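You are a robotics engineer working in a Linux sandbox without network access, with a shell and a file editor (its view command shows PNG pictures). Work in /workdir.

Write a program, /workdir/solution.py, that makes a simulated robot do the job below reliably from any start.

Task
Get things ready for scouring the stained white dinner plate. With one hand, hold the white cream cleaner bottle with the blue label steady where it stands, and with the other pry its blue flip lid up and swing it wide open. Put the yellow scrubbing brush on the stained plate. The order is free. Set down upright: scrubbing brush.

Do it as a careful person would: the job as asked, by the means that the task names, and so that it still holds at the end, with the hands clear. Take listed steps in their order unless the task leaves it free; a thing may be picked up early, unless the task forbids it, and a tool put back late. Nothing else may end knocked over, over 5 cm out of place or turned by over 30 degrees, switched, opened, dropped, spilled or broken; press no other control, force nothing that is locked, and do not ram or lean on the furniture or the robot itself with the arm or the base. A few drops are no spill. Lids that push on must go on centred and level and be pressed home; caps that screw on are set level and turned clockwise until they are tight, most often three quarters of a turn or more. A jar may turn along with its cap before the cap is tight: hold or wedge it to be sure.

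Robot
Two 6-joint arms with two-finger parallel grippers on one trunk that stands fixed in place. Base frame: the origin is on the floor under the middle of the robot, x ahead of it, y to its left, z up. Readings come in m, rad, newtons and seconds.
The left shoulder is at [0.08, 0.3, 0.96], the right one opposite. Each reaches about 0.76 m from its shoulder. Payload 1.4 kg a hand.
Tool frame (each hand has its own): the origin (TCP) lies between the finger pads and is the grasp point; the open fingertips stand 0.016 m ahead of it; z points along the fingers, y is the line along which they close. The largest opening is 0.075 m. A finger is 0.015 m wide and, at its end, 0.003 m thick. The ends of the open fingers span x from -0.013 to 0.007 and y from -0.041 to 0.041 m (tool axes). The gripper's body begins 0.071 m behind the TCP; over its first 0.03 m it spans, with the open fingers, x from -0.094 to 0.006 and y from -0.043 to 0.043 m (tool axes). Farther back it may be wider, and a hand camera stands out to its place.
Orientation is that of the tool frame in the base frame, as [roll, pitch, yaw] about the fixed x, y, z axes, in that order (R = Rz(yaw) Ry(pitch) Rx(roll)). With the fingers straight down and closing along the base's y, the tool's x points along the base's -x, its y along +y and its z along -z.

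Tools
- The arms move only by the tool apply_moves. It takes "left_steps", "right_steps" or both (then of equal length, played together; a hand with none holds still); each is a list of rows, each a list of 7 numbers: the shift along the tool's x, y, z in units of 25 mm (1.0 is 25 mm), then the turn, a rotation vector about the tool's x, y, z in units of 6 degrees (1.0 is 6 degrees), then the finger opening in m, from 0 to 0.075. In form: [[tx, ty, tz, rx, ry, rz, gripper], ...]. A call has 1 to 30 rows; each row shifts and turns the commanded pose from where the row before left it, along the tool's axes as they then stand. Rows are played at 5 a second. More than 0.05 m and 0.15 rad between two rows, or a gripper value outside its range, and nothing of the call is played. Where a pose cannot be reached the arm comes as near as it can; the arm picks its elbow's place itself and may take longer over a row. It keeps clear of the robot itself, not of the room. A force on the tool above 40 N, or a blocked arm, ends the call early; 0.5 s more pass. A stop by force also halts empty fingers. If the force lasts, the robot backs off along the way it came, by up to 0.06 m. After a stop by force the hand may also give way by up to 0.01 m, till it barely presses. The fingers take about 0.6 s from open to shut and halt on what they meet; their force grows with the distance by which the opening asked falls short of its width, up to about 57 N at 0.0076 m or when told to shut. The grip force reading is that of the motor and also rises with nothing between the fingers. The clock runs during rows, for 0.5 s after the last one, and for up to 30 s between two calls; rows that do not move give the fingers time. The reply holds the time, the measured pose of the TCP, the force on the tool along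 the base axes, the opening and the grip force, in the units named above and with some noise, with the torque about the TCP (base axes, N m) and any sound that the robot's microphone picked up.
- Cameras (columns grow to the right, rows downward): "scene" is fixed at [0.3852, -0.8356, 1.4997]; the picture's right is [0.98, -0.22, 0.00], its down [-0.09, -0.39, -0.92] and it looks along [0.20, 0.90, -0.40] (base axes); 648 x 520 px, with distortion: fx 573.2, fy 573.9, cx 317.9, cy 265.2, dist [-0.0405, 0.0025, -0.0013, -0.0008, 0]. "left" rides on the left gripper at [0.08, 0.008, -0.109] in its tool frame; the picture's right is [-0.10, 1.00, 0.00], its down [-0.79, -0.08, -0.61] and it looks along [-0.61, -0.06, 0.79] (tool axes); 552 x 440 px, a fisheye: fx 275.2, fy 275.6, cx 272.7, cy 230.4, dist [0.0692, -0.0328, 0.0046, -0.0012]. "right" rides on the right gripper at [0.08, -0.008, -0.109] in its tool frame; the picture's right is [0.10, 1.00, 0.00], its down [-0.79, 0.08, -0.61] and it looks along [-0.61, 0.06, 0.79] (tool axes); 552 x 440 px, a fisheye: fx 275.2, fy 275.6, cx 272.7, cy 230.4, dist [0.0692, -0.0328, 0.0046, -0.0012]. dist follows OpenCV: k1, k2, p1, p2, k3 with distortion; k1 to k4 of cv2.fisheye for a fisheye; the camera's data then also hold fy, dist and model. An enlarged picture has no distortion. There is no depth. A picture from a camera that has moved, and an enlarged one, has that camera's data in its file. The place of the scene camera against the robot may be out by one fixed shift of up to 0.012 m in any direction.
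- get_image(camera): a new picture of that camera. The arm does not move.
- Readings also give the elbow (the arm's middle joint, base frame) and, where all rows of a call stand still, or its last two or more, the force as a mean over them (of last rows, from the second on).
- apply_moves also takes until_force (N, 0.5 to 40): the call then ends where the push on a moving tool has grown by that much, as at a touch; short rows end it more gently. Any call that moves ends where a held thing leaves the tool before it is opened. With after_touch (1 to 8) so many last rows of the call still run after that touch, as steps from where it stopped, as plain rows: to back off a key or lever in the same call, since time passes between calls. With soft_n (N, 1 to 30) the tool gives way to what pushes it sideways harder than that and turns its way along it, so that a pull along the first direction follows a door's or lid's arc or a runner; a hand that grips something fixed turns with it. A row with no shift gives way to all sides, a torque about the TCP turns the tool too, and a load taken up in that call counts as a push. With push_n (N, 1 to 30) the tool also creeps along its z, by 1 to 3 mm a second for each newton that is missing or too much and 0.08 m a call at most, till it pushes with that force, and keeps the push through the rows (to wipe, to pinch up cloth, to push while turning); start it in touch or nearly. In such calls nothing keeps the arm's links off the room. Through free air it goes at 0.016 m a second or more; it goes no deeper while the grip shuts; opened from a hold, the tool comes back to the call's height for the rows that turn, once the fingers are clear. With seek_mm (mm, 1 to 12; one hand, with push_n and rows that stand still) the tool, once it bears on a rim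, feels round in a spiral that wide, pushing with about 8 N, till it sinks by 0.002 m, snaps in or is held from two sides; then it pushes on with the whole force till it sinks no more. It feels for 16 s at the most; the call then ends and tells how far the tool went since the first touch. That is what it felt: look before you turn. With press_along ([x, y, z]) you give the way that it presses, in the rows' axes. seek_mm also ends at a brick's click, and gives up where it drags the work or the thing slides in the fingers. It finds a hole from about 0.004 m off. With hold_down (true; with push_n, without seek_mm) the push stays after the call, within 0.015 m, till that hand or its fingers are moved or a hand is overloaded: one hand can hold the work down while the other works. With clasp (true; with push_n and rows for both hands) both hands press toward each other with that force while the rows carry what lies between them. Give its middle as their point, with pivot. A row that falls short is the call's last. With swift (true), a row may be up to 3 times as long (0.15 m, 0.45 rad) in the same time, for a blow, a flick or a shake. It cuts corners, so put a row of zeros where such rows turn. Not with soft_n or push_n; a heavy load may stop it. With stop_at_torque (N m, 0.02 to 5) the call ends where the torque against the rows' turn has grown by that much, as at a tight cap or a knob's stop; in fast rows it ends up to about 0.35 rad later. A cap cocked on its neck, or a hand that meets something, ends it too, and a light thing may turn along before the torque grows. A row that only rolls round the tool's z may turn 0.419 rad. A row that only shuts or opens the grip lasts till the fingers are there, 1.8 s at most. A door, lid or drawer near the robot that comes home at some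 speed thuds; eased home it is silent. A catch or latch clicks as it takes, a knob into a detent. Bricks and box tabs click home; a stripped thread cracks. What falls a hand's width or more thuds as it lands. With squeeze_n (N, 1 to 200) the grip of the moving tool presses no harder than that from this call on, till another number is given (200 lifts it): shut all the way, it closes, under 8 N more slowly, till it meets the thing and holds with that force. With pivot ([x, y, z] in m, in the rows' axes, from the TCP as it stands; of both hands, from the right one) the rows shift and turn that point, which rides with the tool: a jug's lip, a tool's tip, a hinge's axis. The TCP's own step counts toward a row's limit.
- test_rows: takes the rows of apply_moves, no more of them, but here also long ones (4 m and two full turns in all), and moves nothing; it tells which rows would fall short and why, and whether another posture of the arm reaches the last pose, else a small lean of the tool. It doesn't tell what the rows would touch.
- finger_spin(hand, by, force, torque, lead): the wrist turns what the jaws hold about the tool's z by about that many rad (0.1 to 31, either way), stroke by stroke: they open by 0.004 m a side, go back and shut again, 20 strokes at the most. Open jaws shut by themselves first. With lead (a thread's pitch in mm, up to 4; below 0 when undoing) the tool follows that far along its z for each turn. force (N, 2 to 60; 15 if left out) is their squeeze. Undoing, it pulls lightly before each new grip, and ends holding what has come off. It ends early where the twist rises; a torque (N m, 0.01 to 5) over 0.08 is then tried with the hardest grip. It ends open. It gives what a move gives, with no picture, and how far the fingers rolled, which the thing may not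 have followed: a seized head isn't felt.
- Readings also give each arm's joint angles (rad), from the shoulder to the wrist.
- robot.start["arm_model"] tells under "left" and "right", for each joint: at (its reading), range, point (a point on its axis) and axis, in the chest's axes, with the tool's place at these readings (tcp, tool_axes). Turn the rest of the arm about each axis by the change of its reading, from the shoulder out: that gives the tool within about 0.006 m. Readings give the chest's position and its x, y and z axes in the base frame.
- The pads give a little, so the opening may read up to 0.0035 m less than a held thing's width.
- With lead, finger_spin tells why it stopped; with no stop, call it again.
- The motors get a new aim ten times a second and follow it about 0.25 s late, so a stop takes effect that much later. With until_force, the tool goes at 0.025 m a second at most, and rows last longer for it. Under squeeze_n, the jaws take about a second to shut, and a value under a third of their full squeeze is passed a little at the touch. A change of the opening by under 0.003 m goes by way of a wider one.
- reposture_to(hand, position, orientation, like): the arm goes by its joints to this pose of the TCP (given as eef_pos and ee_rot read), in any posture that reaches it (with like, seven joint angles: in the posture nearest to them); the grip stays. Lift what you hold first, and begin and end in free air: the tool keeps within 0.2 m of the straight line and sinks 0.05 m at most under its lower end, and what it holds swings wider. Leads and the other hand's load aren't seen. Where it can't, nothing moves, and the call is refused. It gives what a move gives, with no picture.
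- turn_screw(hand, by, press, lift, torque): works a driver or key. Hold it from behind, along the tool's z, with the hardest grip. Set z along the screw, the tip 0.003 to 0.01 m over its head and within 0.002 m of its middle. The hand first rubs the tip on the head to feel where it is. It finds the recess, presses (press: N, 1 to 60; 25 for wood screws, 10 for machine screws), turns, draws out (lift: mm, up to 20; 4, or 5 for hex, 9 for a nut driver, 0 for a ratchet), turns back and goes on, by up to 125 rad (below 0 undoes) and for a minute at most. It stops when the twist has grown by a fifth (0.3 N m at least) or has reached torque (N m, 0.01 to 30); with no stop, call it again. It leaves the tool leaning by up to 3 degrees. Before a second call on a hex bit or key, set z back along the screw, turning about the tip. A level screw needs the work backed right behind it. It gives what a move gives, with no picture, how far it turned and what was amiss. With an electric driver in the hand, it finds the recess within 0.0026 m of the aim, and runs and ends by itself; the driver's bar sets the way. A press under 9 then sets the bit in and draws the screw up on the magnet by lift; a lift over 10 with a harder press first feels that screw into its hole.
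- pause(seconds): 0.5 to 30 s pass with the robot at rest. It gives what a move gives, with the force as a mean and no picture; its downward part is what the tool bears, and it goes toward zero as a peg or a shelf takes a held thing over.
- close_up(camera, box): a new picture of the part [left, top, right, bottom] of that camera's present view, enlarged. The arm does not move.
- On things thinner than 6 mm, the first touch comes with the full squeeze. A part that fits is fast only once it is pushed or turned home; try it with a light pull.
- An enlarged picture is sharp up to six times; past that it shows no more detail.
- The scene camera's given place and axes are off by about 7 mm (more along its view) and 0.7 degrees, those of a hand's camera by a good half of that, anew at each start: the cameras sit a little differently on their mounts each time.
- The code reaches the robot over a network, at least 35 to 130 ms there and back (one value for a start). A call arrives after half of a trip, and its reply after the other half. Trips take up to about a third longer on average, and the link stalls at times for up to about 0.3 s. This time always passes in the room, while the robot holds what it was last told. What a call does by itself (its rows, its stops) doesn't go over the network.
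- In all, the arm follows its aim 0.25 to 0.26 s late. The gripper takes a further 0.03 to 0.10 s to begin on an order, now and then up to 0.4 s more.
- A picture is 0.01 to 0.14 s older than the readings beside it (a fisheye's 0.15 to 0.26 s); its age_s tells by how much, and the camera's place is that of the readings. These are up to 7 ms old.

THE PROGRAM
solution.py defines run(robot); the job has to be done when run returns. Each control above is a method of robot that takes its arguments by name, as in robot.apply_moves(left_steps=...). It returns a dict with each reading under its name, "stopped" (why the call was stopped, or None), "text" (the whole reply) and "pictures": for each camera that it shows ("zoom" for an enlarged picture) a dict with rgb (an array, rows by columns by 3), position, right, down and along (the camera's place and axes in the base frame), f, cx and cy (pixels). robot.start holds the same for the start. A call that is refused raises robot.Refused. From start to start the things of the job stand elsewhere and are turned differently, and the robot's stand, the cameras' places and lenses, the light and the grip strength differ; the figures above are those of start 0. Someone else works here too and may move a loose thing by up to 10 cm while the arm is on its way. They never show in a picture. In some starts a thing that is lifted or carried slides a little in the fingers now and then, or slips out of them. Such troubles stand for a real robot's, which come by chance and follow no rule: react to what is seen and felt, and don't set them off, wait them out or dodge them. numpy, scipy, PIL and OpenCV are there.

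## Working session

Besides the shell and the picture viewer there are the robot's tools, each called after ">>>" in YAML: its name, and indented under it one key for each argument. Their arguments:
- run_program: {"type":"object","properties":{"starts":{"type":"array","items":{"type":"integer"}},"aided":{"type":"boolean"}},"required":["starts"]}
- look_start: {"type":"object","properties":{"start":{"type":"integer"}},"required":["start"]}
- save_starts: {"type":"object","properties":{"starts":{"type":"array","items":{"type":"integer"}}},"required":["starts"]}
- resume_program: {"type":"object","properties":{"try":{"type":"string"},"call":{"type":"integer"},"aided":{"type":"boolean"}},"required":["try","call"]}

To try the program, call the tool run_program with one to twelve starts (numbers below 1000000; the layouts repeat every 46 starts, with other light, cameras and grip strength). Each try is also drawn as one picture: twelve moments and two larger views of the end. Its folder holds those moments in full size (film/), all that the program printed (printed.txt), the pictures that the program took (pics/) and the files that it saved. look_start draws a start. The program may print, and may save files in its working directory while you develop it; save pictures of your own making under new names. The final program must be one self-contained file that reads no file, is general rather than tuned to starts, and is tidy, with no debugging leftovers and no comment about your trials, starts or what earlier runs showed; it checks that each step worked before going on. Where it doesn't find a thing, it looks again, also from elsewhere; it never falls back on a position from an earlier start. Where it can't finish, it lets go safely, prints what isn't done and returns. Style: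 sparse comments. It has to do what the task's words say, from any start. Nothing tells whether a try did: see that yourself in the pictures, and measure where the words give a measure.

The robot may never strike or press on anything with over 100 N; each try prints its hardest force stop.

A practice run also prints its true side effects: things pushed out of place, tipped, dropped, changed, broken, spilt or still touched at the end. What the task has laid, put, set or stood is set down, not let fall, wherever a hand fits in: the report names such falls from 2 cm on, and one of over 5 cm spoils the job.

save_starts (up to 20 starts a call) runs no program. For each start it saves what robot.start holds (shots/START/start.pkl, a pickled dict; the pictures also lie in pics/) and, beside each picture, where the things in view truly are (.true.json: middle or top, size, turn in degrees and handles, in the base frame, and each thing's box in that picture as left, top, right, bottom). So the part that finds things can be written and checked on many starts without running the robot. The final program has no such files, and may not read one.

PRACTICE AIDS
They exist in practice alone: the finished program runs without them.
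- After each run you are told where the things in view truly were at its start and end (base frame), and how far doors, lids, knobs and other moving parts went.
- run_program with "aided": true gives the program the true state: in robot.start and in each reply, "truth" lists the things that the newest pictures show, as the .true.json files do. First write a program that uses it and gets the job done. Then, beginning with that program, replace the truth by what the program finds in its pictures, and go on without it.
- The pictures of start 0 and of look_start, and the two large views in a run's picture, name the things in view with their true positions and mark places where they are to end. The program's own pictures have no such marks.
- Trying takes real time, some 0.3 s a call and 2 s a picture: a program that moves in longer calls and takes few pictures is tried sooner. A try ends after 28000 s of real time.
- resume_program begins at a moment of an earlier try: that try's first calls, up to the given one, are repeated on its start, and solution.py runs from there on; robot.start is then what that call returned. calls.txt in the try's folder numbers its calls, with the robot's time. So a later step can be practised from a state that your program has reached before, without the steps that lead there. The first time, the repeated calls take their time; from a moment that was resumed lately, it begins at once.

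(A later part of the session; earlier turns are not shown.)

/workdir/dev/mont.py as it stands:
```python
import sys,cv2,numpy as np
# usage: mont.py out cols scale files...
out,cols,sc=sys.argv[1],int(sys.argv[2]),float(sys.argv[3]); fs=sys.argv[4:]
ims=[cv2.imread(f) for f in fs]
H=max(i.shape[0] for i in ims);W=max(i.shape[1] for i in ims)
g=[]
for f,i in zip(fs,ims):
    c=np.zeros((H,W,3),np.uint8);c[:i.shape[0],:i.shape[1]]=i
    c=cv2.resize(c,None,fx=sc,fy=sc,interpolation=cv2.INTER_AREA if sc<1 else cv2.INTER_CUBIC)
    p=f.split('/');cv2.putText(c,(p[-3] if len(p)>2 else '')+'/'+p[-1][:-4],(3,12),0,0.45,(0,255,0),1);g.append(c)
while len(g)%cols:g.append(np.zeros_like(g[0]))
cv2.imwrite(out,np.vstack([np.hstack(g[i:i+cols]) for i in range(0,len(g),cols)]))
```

View /workdir/runs/066_start1085/film.png

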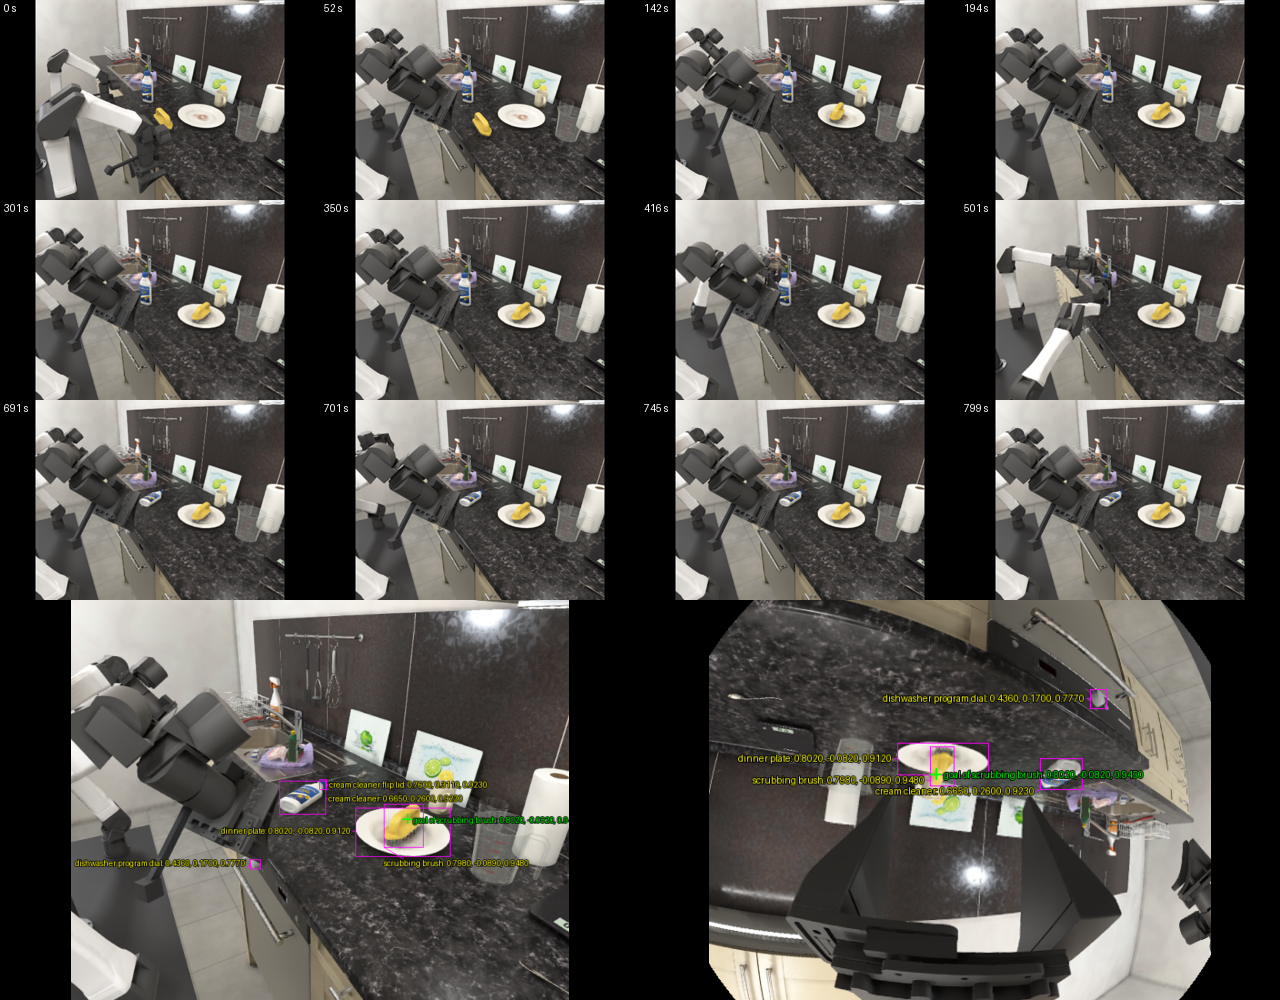

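View /workdir/runs/066_start901/film.png

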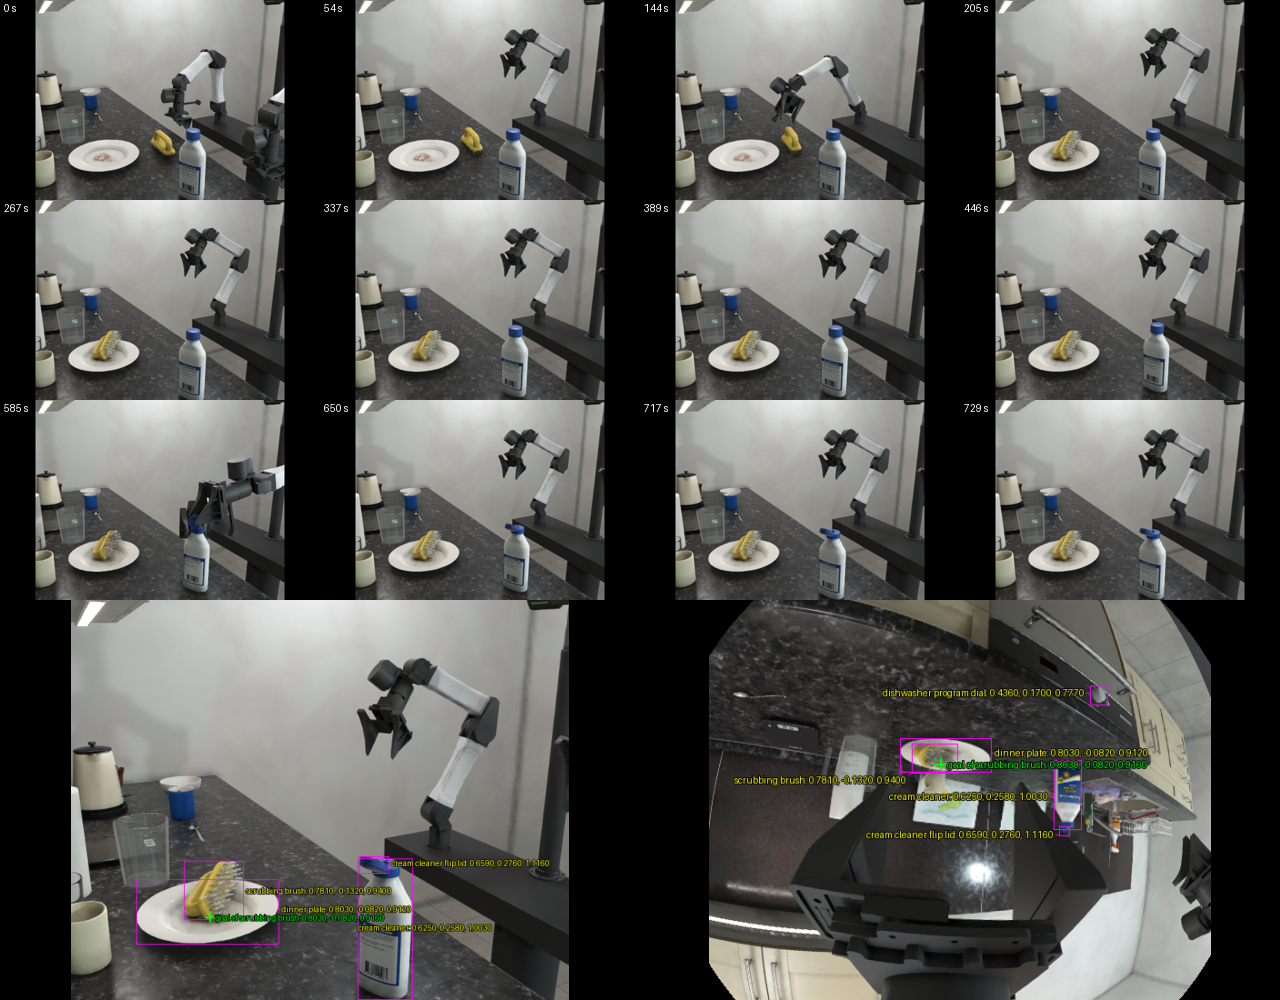

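```bash
cd /workdir && grep -E "Cap q|^c[0-9]" runs/066_start1085/dbg.txt | head -36 | cut -c1-150; sed -n 436,456p runs/066_start1085/calls.txt | tr '\n' ';'; python - <<'E'
import pickle,numpy as np,sys
sys.dont_write_bytecode=True
E
python dev/mont.py dev/m.png 4 0.7 $(for n in 75 76 77 78 79 81 108 111; do printf "runs/066_start1085/fit%02d.jpg " $n; done)
```

```text
fit82 c342 Cap q0.79 [609 229 1119|-0.1 4.8 307.7|-0] true [589 227 1106|1.0 0.0 -59.0|-0] H 
fit83 c345 Cap q0.79 [605 226 1116|-1.6 5.4 308.1|-0] true [589 227 1106|1.0 0.0 -59.0|-0] H 
fit84 c352 Cap q0.83 [588 225 1110|-0.1 2.9 308.2|-0] true [589 227 1106|1.0 0.0 -59.0|-0] H 
fit85 c357 Cap q0.68 [587 225 1110|-0.2 2.5 308.3|-0] true [589 227 1106|1.0 0.0 -59.0|-0] H 
fit86 c361 Cap q0.66 [609 237 1112|-4.7 2.4 308.3|-0] true [575 218 1106|13.0 0.0 -59.0|-0] H 
fit87 c361 Cap q0.66 [609 237 1112|-4.7 2.4 308.3|-0] true [575 218 1106|13.0 0.0 -59.0|-0] H 
fit88 c364 Cap q0.56 [602 234 1115|-4.4 3.7 308.7|-0] true [576 218 1106|13.0 0.0 -59.0|-0] H 
fit89 c364 Cap q0.66 [602 233 1110|-5.4 3.4 307.5|12] true [576 218 1106|13.0 0.0 -59.0|-0] H 
fit90 c369 Cap q0.63 [593 231 1105|-3.6 3.6 307.6|9] true [577 218 1106|13.0 0.0 -59.0|-0] H 
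fit91 c369 Cap q0.68 [596 232 1110|-6.9 4.6 307.4|0] true [577 218 1106|13.0 0.0 -59.0|-0] H 
fit92 c374 Cap q0.72 [591 230 1108|-7.4 7.8 308.4|0] true [577 218 1106|13.0 0.0 -59.0|-0] H 
fit93 c379 Cap q0.75 [592 231 1108|-8.1 9.5 309.1|0] true [577 218 1106|13.0 0.0 -59.0|-0] H 
fit94 c383 Cap q0.79 [594 233 1109|-8.2 9.3 306.6|23] true [576 219 1106|13.0 0.0 -59.0|24] H 
fit95 c388 Cap q0.72 [596 233 1111|-7.9 8.1 302.8|23] true [577 218 1106|13.0 0.0 -59.0|23] H 
fit96 c392 Cap q0.80 [593 233 1110|-8.7 8.7 302.5|43] true [576 219 1106|13.0 0.0 -59.0|45] H 
fit97 c395 Cap q0.75 [593 232 1111|-8.0 8.5 301.8|44] true [576 219 1106|13.0 0.0 -59.0|45] H 
fit98 c399 Cap q0.77 [592 233 1109|-8.9 9.3 302.1|65] true [576 219 1106|13.0 0.0 -59.0|67] H 
fit99 c402 Cap q0.83 [592 232 1111|-7.5 9.5 300.1|67] true [577 219 1106|13.0 0.0 -59.0|67] H 
fit100 c407 Cap q0.85 [591 232 1110|-7.7 9.4 300.1|68] true [577 219 1106|13.0 0.0 -60.0|67] H 
fit101 c411 Cap q0.82 [593 231 1109|-7.4 9.3 299.0|91] true [577 218 1106|13.0 0.0 -60.0|86] H 
fit102 c414 Cap q0.71 [592 230 1110|-6.5 8.5 299.4|91] true [577 218 1106|13.0 0.0 -60.0|86] H 
fit103 c418 Cap q0.80 [592 231 1110|-6.7 7.7 298.3|112] true [577 218 1106|12.0 0.0 -59.0|105] H 
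fit104 c421 Cap q0.72 [590 230 1109|-5.7 7.7 299.3|110] true [578 218 1106|12.0 0.0 -59.0|105] H 
fit105 c424 Cap q0.73 [591 230 1110|-5.7 8.3 299.8|109] true [578 218 1106|12.0 0.0 -59.0|105] H 
fit106 c428 Cap q0.78 [592 231 1109|-6.1 10.7 300.9|116] true [578 218 1106|12.0 0.0 -59.0|116] H 
fit107 c431 Cap q0.76 [593 230 1110|-6.9 9.4 300.1|117] true [578 218 1106|12.0 0.0 -59.0|116] H 
fit108 c435 Cap q0.80 [593 230 1109|-6.4 9.9 299.6|135] true [578 218 1106|12.0 0.0 -60.0|134] H 
fit109 c438 Cap q0.81 [592 229 1110|-6.4 8.3 300.1|136] true [578 218 1106|12.0 0.0 -60.0|134] H 
fit110 c442 Cap q0.73 [595 231 1109|-7.5 9.7 299.2|145] true [578 218 1106|12.0 0.0 -60.0|146] H 
c475 apply_moves None ['left hand out of reach, approached as far as the arm can: row 6 (row 6: joint 4 at its end (1 is at the shoulder); short by 0.
c496 apply_moves None ['right hand out of reach, approached as far as the arm can: row 6 (row 6: joint 4 at its end (1 is at the shoulder); short by 0
c528 apply_moves None ['left hand out of reach, approached as far as the arm can: row 6 (row 6: joint 4 at its end (1 is at the shoulder); short by 0.
c548 apply_moves None ['right hand out of reach, approached as far as the arm can: row 6 (row 6: joint 4 at its end (1 is at the shoulder); short by 0
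436 660.9 s apply_moves;437 663.2 s apply_moves;438 663.3 s close_up;439 666.1 s apply_moves;440 669.0 s apply_moves;441 670.4 s apply_moves;442 670.5 s close_up;443 671.9 s apply_moves;444 674.2 s apply_moves;445 679.5 s apply_moves;446 680.5 s apply_moves;447 681.8 s apply_moves;448 684.2 s apply_moves;449 690.8 s apply_moves;450 690.9 s get_image;451 691.2 s close_up;452 691.3 s get_image;453 691.8 s close_up;454 692.3 s close_up;455 692.7 s close_up;456 693.3 s get_image;
```

View /workdir/dev/m.png

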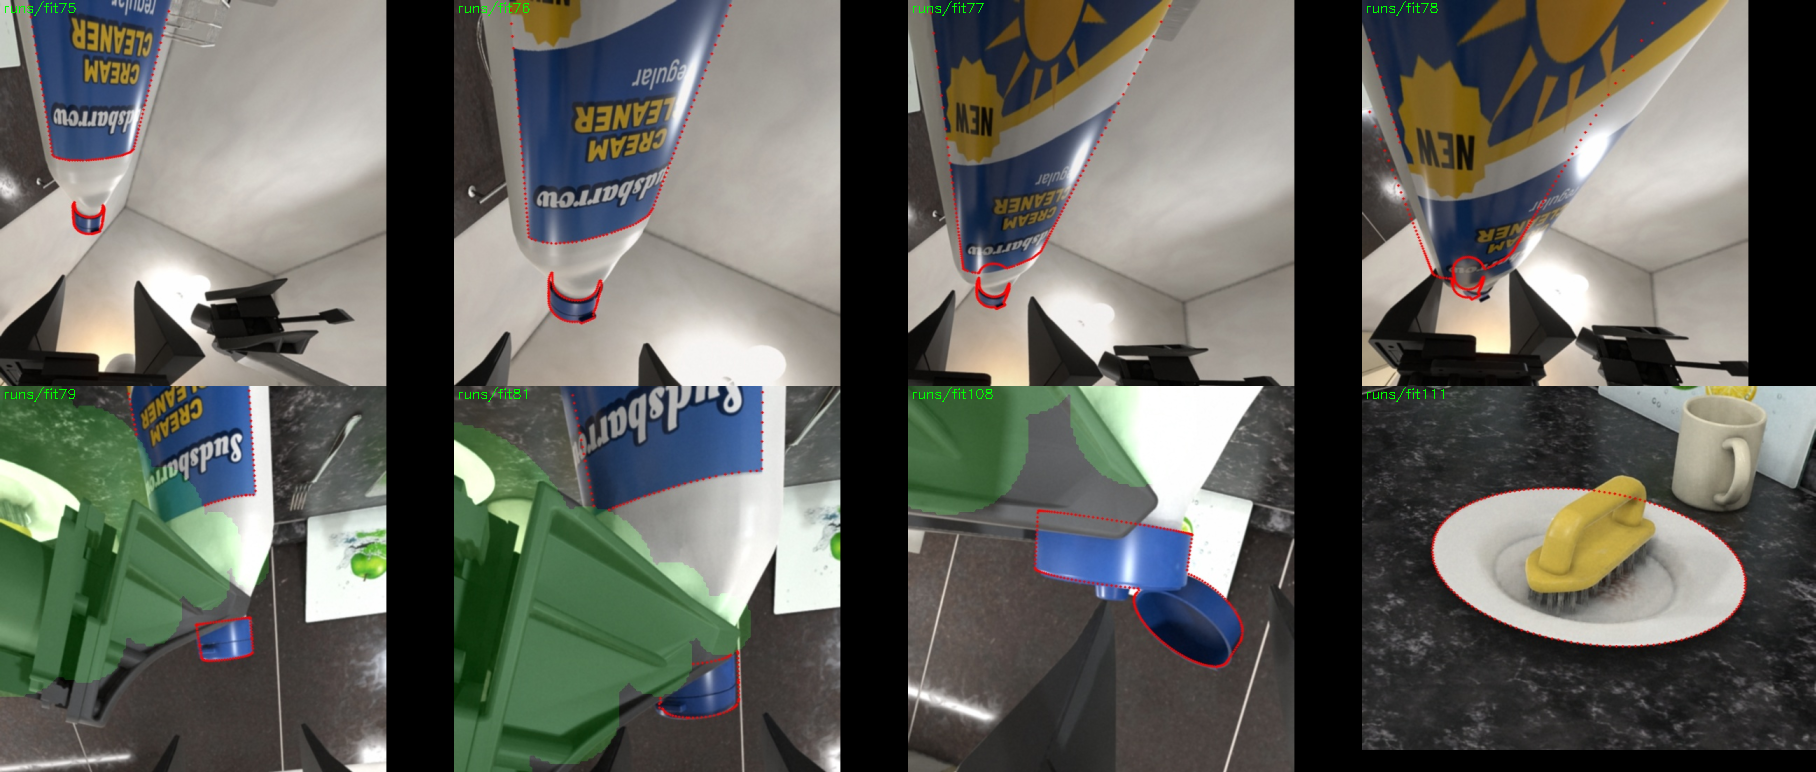

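```bash
cd /workdir && grep -vE "settle|Plate|Cap|Bottle" runs/066_start901/dbg.txt | head -62 | cut -c1-170; for s in 1039 901 1050 1096 1037 1052 861 907 1045; do echo "== $s"; grep -E -B3 "hold right" runs/066_start$s/dbg.txt | grep -vE "settle" | cut -c1-150; grep -E "Bottle.* H 0.01$" runs/066_start$s/dbg.txt | cut -c1-150 | tail -3; done
```

```text
  mount left [-2.1 -2.5  2. ]
  mount right [-1.9 -0.  -3.5]
fit03 c16 Brush q0.96 [571 -49 902|0.3 0.7 266.5|-0] true [573 -41 900|0.0 0.0 -93.0] S 0.04
plan brush 6.7 -1 h173 t15 r-24 w60 [771 -102 911|0.0 0.0 205.6|0]
fit04 c19 Brush q0.96 [571 -50 902|0.1 0.4 266.6|-0] true [573 -41 900|0.0 0.0 -93.0] S 0.11
fit05 c21 Brush q0.96 [596 -102 901|-0.1 0.6 264.2|-0] true [599 -91 900|0.0 0.0 -95.0] S 0.11
fit06 c23 Brush q0.92 [601 -87 897|-0.3 1.0 265.2|-0] true [599 -91 900|0.0 0.0 -95.0] H 0.04
* the brush has been moved
fit09 c32 Brush q0.96 [596 -102 901|0.0 0.7 264.2|-0] true [599 -91 900|0.0 0.0 -95.0] S 0.04
plan brush 6.7 -1 h173 t15 r-24 w60 [771 -102 911|0.0 0.0 205.6|0]
fit10 c35 Brush q0.96 [596 -102 901|-0.1 0.6 264.3|-0] true [599 -91 900|0.0 0.0 -95.0] S 0.11
fit11 c37 Brush q0.96 [596 -102 901|-0.1 0.6 264.2|-0] true [599 -91 900|0.0 0.0 -95.0] S 0.11
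fit12 c38 Brush q0.91 [601 -85 898|-0.0 1.5 264.9|-0] true [599 -91 900|0.0 0.0 -95.0] H 0.05
fit13 c45 Brush q0.86 [602 -85 897|-0.3 1.3 265.5|-0] true [599 -91 900|0.0 0.0 -95.0] H 0.015
fit14 c48 Brush q0.84 [602 -86 898|-0.3 1.5 265.4|-0] true [599 -91 900|0.0 0.0 -95.0] H 0.015
  c51 jaws right (0, 200) 0.026 [-0.3 -0.2  0. ] [-0.1 -0.  -0.2]
c53 apply_moves stopped in row 1 (right hand): the held thing left the tool; the commanded pose is now the measured one []
* the right hand was stopped: stopped in row 1 (right hand): the held thing left the tool; the commanded pose is now the measured one
fit17 c62 Brush q0.96 [593 -110 900|-0.1 0.8 260.6|-0] true [598 -96 900|0.0 0.0 -99.0] S 0.04
plan brush 6.7 -1 h173 t15 r-24 w60 [771 -102 911|0.0 0.0 205.6|0]
fit18 c65 Brush q0.96 [593 -110 900|-0.1 0.7 260.6|-0] true [598 -96 900|0.0 0.0 -99.0] S 0.11
fit19 c67 Brush q0.96 [593 -110 900|-0.1 0.7 260.6|-0] true [598 -96 900|0.0 0.0 -99.0] S 0.11
fit20 c68 Brush q0.91 [600 -91 897|-0.3 1.1 261.2|-0] true [598 -96 900|0.0 0.0 -99.0] H 0.05
fit21 c71 Brush q0.86 [602 -91 896|-0.4 1.1 261.9|-0] true [598 -96 900|0.0 0.0 -99.0] H 0.015
fit22 c76 Brush q0.85 [602 -91 897|-0.3 1.4 261.9|-0] true [598 -96 900|0.0 0.0 -99.0] H 0.015
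  c79 jaws right (0, 200) 0.0255 [-1.  -2.9 -0.4] [ 0.5 -0.2 -0.6]
c87 apply_moves stopped in row 2 (right hand): the held thing left the tool; the commanded pose is now the measured one []
* the right hand was stopped: stopped in row 2 (right hand): the held thing left the tool; the commanded pose is now the measured one
fit25 c96 Brush q0.52 [789 -96 920|-6.5 -4.3 229.6|0] true [781 -132 882|108.0 0.0 -126.0] S 0.04
fit26 c96 Brush q0.54 [757 -179 913|8.5 4.8 69.6|106] true [781 -132 882|108.0 0.0 -126.0] S 0.04
fit27 c96 Brush q0.72 [774 -151 910|-3.1 6.8 234.0|-106] true [781 -132 882|108.0 0.0 -126.0] S 0.04
fit28 c96 Brush q0.49 [771 -141 890|-4.6 -0.9 56.8|80] true [781 -132 882|108.0 0.0 -126.0] S 0.04
fit29 c96 Brush q0.52 [757 -171 880|-4.9 6.4 233.5|-80] true [781 -132 882|108.0 0.0 -126.0] S 0.04
fit30 c96 Brush q0.56 [782 -136 900|4.1 4.1 229.7|25] true [781 -132 882|108.0 0.0 -126.0] S 0.04
fit31 c96 Brush q0.37 [763 -122 892|0.9 1.1 217.3|-25] true [781 -132 882|108.0 0.0 -126.0] S 0.04
fit32 c97 Brush q0.60 [794 -139 893|-3.5 -9.3 53.4|-0] true [781 -132 882|108.0 0.0 -126.0] S 0.04
fit33 c97 Brush q0.68 [775 -168 897|-7.8 17.6 53.4|106] true [781 -132 882|108.0 0.0 -126.0] S 0.04
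fit34 c97 Brush q0.72 [774 -151 909|-3.1 6.8 234.0|-106] true [781 -132 882|108.0 0.0 -126.0] S 0.04
fit35 c97 Brush q0.56 [784 -187 877|0.9 3.5 234.6|80] true [781 -132 882|108.0 0.0 -126.0] S 0.04
fit36 c97 Brush q0.52 [759 -164 882|-4.2 6.2 234.1|-80] true [781 -132 882|108.0 0.0 -126.0] S 0.04
fit37 c97 Brush q0.59 [794 -127 906|-1.8 -1.0 235.4|25] true [781 -132 882|108.0 0.0 -126.0] S 0.04
fit38 c97 Brush q0.60 [797 -96 909|5.7 6.2 51.3|-25] true [781 -132 882|108.0 0.0 -126.0] S 0.04
fit39 c98 Brush q0.58 [795 -138 894|-3.7 -9.2 53.3|-0] true [781 -132 882|108.0 0.0 -126.0] S 0.04
fit40 c98 Brush q0.60 [778 -187 878|-5.6 3.1 60.4|106] true [781 -132 882|108.0 0.0 -126.0] S 0.04
fit41 c98 Brush q0.71 [774 -151 910|-3.1 6.9 234.0|-106] true [781 -132 882|108.0 0.0 -126.0] S 0.04
fit42 c98 Brush q0.55 [783 -181 881|6.8 1.6 238.9|80] true [781 -132 882|108.0 0.0 -126.0] S 0.04
fit43 c98 Brush q0.52 [760 -175 875|-5.3 2.8 235.4|-80] true [781 -132 882|108.0 0.0 -126.0] S 0.04
fit44 c98 Brush q0.60 [792 -136 901|-1.5 -0.7 235.5|25] true [781 -132 882|108.0 0.0 -126.0] S 0.04
fit45 c98 Brush q0.59 [794 -104 906|5.4 6.8 50.9|-25] true [781 -132 882|108.0 0.0 -126.0] S 0.04
fit46 c100 Brush q0.59 [821 -192 891|3.4 1.0 289.6|0] true [781 -132 882|108.0 0.0 -126.0] H 0.04
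fit47 c100 Brush q0.74 [749 -117 936|5.6 16.7 245.1|105] true [781 -132 882|108.0 0.0 -126.0] H 0.04
fit48 c100 Brush q0.76 [777 -127 930|0.4 3.0 251.0|-106] true [781 -132 882|108.0 0.0 -126.0] H 0.04
fit49 c100 Brush q0.76 [771 -130 925|-2.9 1.5 245.9|80] true [781 -132 882|108.0 0.0 -126.0] H 0.04
fit50 c100 Brush q0.74 [761 -124 928|2.1 12.1 245.4|-80] true [781 -132 882|108.0 0.0 -126.0] H 0.04
fit51 c100 Brush q0.64 [829 -166 897|3.9 -4.7 270.3|25] true [781 -132 882|108.0 0.0 -126.0] H 0.04
fit52 c100 Brush q0.54 [811 -141 897|1.2 4.8 87.5|-25] true [781 -132 882|108.0 0.0 -126.0] H 0.04
fit53 c101 Brush q0.59 [821 -195 891|4.9 1.5 294.1|0] true [781 -132 882|108.0 0.0 -126.0] H 0.04
fit54 c101 Brush q0.65 [804 -154 920|5.6 -0.9 272.5|106] true [781 -132 882|108.0 0.0 -126.0] H 0.04
fit55 c101 Brush q0.73 [780 -129 930|-1.6 1.2 246.4|-106] true [781 -132 882|108.0 0.0 -126.0] H 0.04
fit56 c101 Brush q0.74 [771 -130 925|-4.4 1.3 242.3|80] true [781 -132 882|108.0 0.0 -126.0] H 0.04
fit57 c101 Brush q0.72 [762 -122 927|-2.7 10.0 227.0|-80] true [781 -132 882|108.0 0.0 -126.0] H 0.04
fit58 c101 Brush q0.66 [878 -218 875|-3.5 0.1 249.3|25] true [781 -132 882|108.0 0.0 -126.0] H 0.04
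== 1039
fit247 c369 Bottle q0.48 [604 235 1113|-0.2 0.4 300.6|-0] true [588 232 1106|0.0 0.0 -59.0|-0] H 0.01
  c376 jaws right (0, 40) 0.0467 [-1.8 -0.9  0.7] [ 0.1 -0.2 -0.1]
  hold right spare 3.7 seen-known [24.  7.  8.] open 0.0467 [ 1.3 -0.2 -3.5] [ 0.5 -0.2 -0.2]
fit217 c327 Bottle q0.60 [597 239 1112|1.1 -1.2 300.7|-0] true [599 240 1106|0.0 0.0 -60.0|-0] H 0.01
fit247 c369 Bottle q0.48 [604 235 1113|-0.2 0.4 300.6|-0] true [588 232 1106|0.0 0.0 -59.0|-0] H 0.01
fit307 c534 Bottle q0.53 [582 235 1112|1.3 -1.0 302.7|141] true [584 235 1106|0.0 0.0 -58.0|141] H 0.01
== 901
fit482 c309 Bottle q0.44 [612 236 1106|-1.5 1.6 300.6|-0] true [595 234 1106|0.0 0.0 -59.0|-0] H 0.01
  c314 jaws right (0, 40) 0.0501 [-0.7 -1.3  0.1] [ 0.3 -0.  -0.1]
  hold right spare 0.5 seen-known [21. 14.  1.] open 0.0501 [-0.7  0.6 -4.4] [ 0.2  0.4 -0.2]
fit432 c271 Bottle q0.61 [608 252 1112|0.5 -0.8 299.2|-0] true [613 252 1106|0.0 0.0 -60.0|-0] H 0.01
fit482 c309 Bottle q0.44 [612 236 1106|-1.5 1.6 300.6|-0] true [595 234 1106|0.0 0.0 -59.0|-0] H 0.01
fit567 c446 Bottle q0.55 [590 234 1112|0.6 -0.8 300.0|145] true [594 234 1106|0.0 0.0 -60.0|144] H 0.01
== 1050
fit28 c149 Bottle q0.53 [631 215 1113|0.8 1.6 0.1|-0] true [627 216 1106|0.0 0.0 0.0|-0] H 0.01
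  c156 jaws right (0, 40) 0.0393 [-0.5  1.4  0.4] [ 0.1 -0.2  0.6]
  hold right spare 8.6 seen-known [ 7. -6.  8.] open 0.0393 [-8.8  0.9  2.1] [-0.  -0.8  0.6]
fit28 c149 Bottle q0.53 [631 215 1113|0.8 1.6 0.1|-0] true [627 216 1106|0.0 0.0 0.0|-0] H 0.01
== 1096
fit28 c143 Bottle q0.53 [630 213 1113|0.6 1.8 0.4|-0] true [627 216 1106|0.0 0.0 0.0|-0] H 0.01
  c148 jaws right (0, 40) 0.0476 [-0.5  0.4  0.2] [0. 0. 0.]
  hold right spare 10.6 seen-known [ 22. -31.   8.] open 0.0476 [-0.5  0.6  0.5] [-0.3 -0.   0. ]
fit28 c143 Bottle q0.53 [630 213 1113|0.6 1.8 0.4|-0] true [627 216 1106|0.0 0.0 0.0|-0] H 0.01
== 1037
fit27 c140 Bottle q0.65 [617 208 1127|2.7 0.7 83.7|0] true [621 212 1106|0.0 0.0 84.0|-0] H 0.01
  c147 jaws right (0, 40) 0.0451 [-0.1 -0.6 -0. ] [ 0.4 -0.  -0.3]
  hold right spare 3.4 seen-known [ 2. -3. 22.] open 0.0451 [11.8  1.  -1.6] [0.1 0.8 0.3]
fit27 c140 Bottle q0.65 [617 208 1127|2.7 0.7 83.7|0] true [621 212 1106|0.0 0.0 84.0|-0] H 0.01
== 1052
fit19 c94 Bottle q0.52 [540 291 1111|-0.4 1.8 307.6|-0] true [533 294 1106|0.0 0.0 -53.0|-0] H 0.01
  c99 jaws right (0, 40) 0.0395 [-10.1  -0.3   2.2] [-0.5 -2.  -1. ]
  hold right spare 15.7 seen-known [  2. -26.   6.] open 0.0395 [-8.8 -0.2  1.7] [-0.2 -2.  -0.7]
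fit19 c94 Bottle q0.52 [540 291 1111|-0.4 1.8 307.6|-0] true [533 294 1106|0.0 0.0 -53.0|-0] H 0.01
== 861
fit27 c126 Bottle q0.46 [516 284 1123|2.4 0.4 334.5|0] true [526 284 1106|0.0 0.0 -25.0|-0] H 0.01
  c133 jaws right (0, 40) 0.039 [-6.9  0.4  2.4] [-0.1 -1.3  0.2]
  hold right spare 19.2 seen-known [ -8. -34.  18.] open 0.039 [-10.5   0.2   3.6] [-0.2 -1.5  0.1]
fit27 c126 Bottle q0.46 [516 284 1123|2.4 0.4 334.5|0] true [526 284 1106|0.0 0.0 -25.0|-0] H 0.01
== 907
fit35 c159 Bottle q0.52 [519 284 1124|2.0 0.6 334.7|0] true [526 284 1106|0.0 0.0 -25.0|-0] H 0.01
  c162 jaws right (0, 40) 0.0533 [ 1.4  1.  -0.6] [-0.1  0.1  0. ]
  hold right spare 17.1 seen-known [-11. -10.  19.] open 0.0533 [ 0.2  0.8 -0.2] [-0.1 -0.   0. ]
fit35 c159 Bottle q0.52 [519 284 1124|2.0 0.6 334.7|0] true [526 284 1106|0.0 0.0 -25.0|-0] H 0.01
== 1045
fit70 c247 Bottle q0.45 [518 284 1124|2.1 0.6 335.1|-0] true [526 284 1106|0.0 0.0 -25.0|-0] H 0.01
  c254 jaws right (0, 40) 0.0388 [-9.9  2.2  3.1] [-0.5 -1.7 -0.1]
  hold right spare 17.3 seen-known [-17. -15.  19.] open 0.0388 [-8.8  2.7  2.8] [-0.4 -1.7 -0.1]
fit70 c247 Bottle q0.45 [518 284 1124|2.1 0.6 335.1|-0] true [526 284 1106|0.0 0.0 -25.0|-0] H 0.01
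```

```bash
cd /workdir; ls; ls src dev; wc -l src/* solution.py dev/final_v6.py; cat dev/build.sh
```

```text
dev
pics
runs
shots
solution.py
src
src_v1
src_v2
src_v3
src_v4
src_v5
src_v6
start0
dev:
a.png
a.txt
b.txt
base.py
botfit.py
brushfit.py
build.sh
capdim.py
data.py
e50.py
e51.py
ed.py
exp.py
fallen.pkl
far_hook.py
final_v5.py
final_v6.py
finger_hook.py
fits.sh
hook.py
kin.py
last.sh
lay.py
lay_hook.py
lidlog.py
m.png
m2.png
m3.png
m63.png
m64.png
mont.py
reach.py
refit.py
roll_hook.py
sheet0.png
sheet1.png
sheet2.png
sheet3.png
sheet4.png
sheet5.png
sheet6.png
sheet7.png
showlog.py
sum.py
summ.py
t1.py
t10.py
t11.py
t12.py
t13.py
t14.py
t15.py
t16.py
t17.py
t18.py
t19.py
t2.py
t20.py
t21.py
t22.py
t23.py
t24.py
t25.py
t26.py
t26b.py
t27.py
t28.py
t29.py
t3.py
t30.py
t31.py
t32.py
t33.py
t34.py
t35.pkl
t35.py
t36.py
t37.py
t38.py
t39.py
t4.py
t40.py
t5.py
t50.pkl
t50.py
t51.py
t52.py
t53.py
t6.py
t60.py
t61.py
t62.py
t7.py
t8.py
t9.py
util.py
v2.py
vis.py

src:
1_vision.py
2_plan.py
3_robot.py
   452 src/1_vision.py
   309 src/2_plan.py
   476 src/3_robot.py
  1314 solution.py
  1227 dev/final_v6.py
  3778 total
cd /workdir; cat src/[0-9]*.py > solution.py
if [ "$1" != final ]; then cat dev/hook.py >> solution.py; echo "_VERBOSE=${1:-0}" >> solution.py; [ -n "$2" ] && cat $2 >> solution.py; fi; python -c "import ast;ast.parse(open('solution.py').read())"
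```

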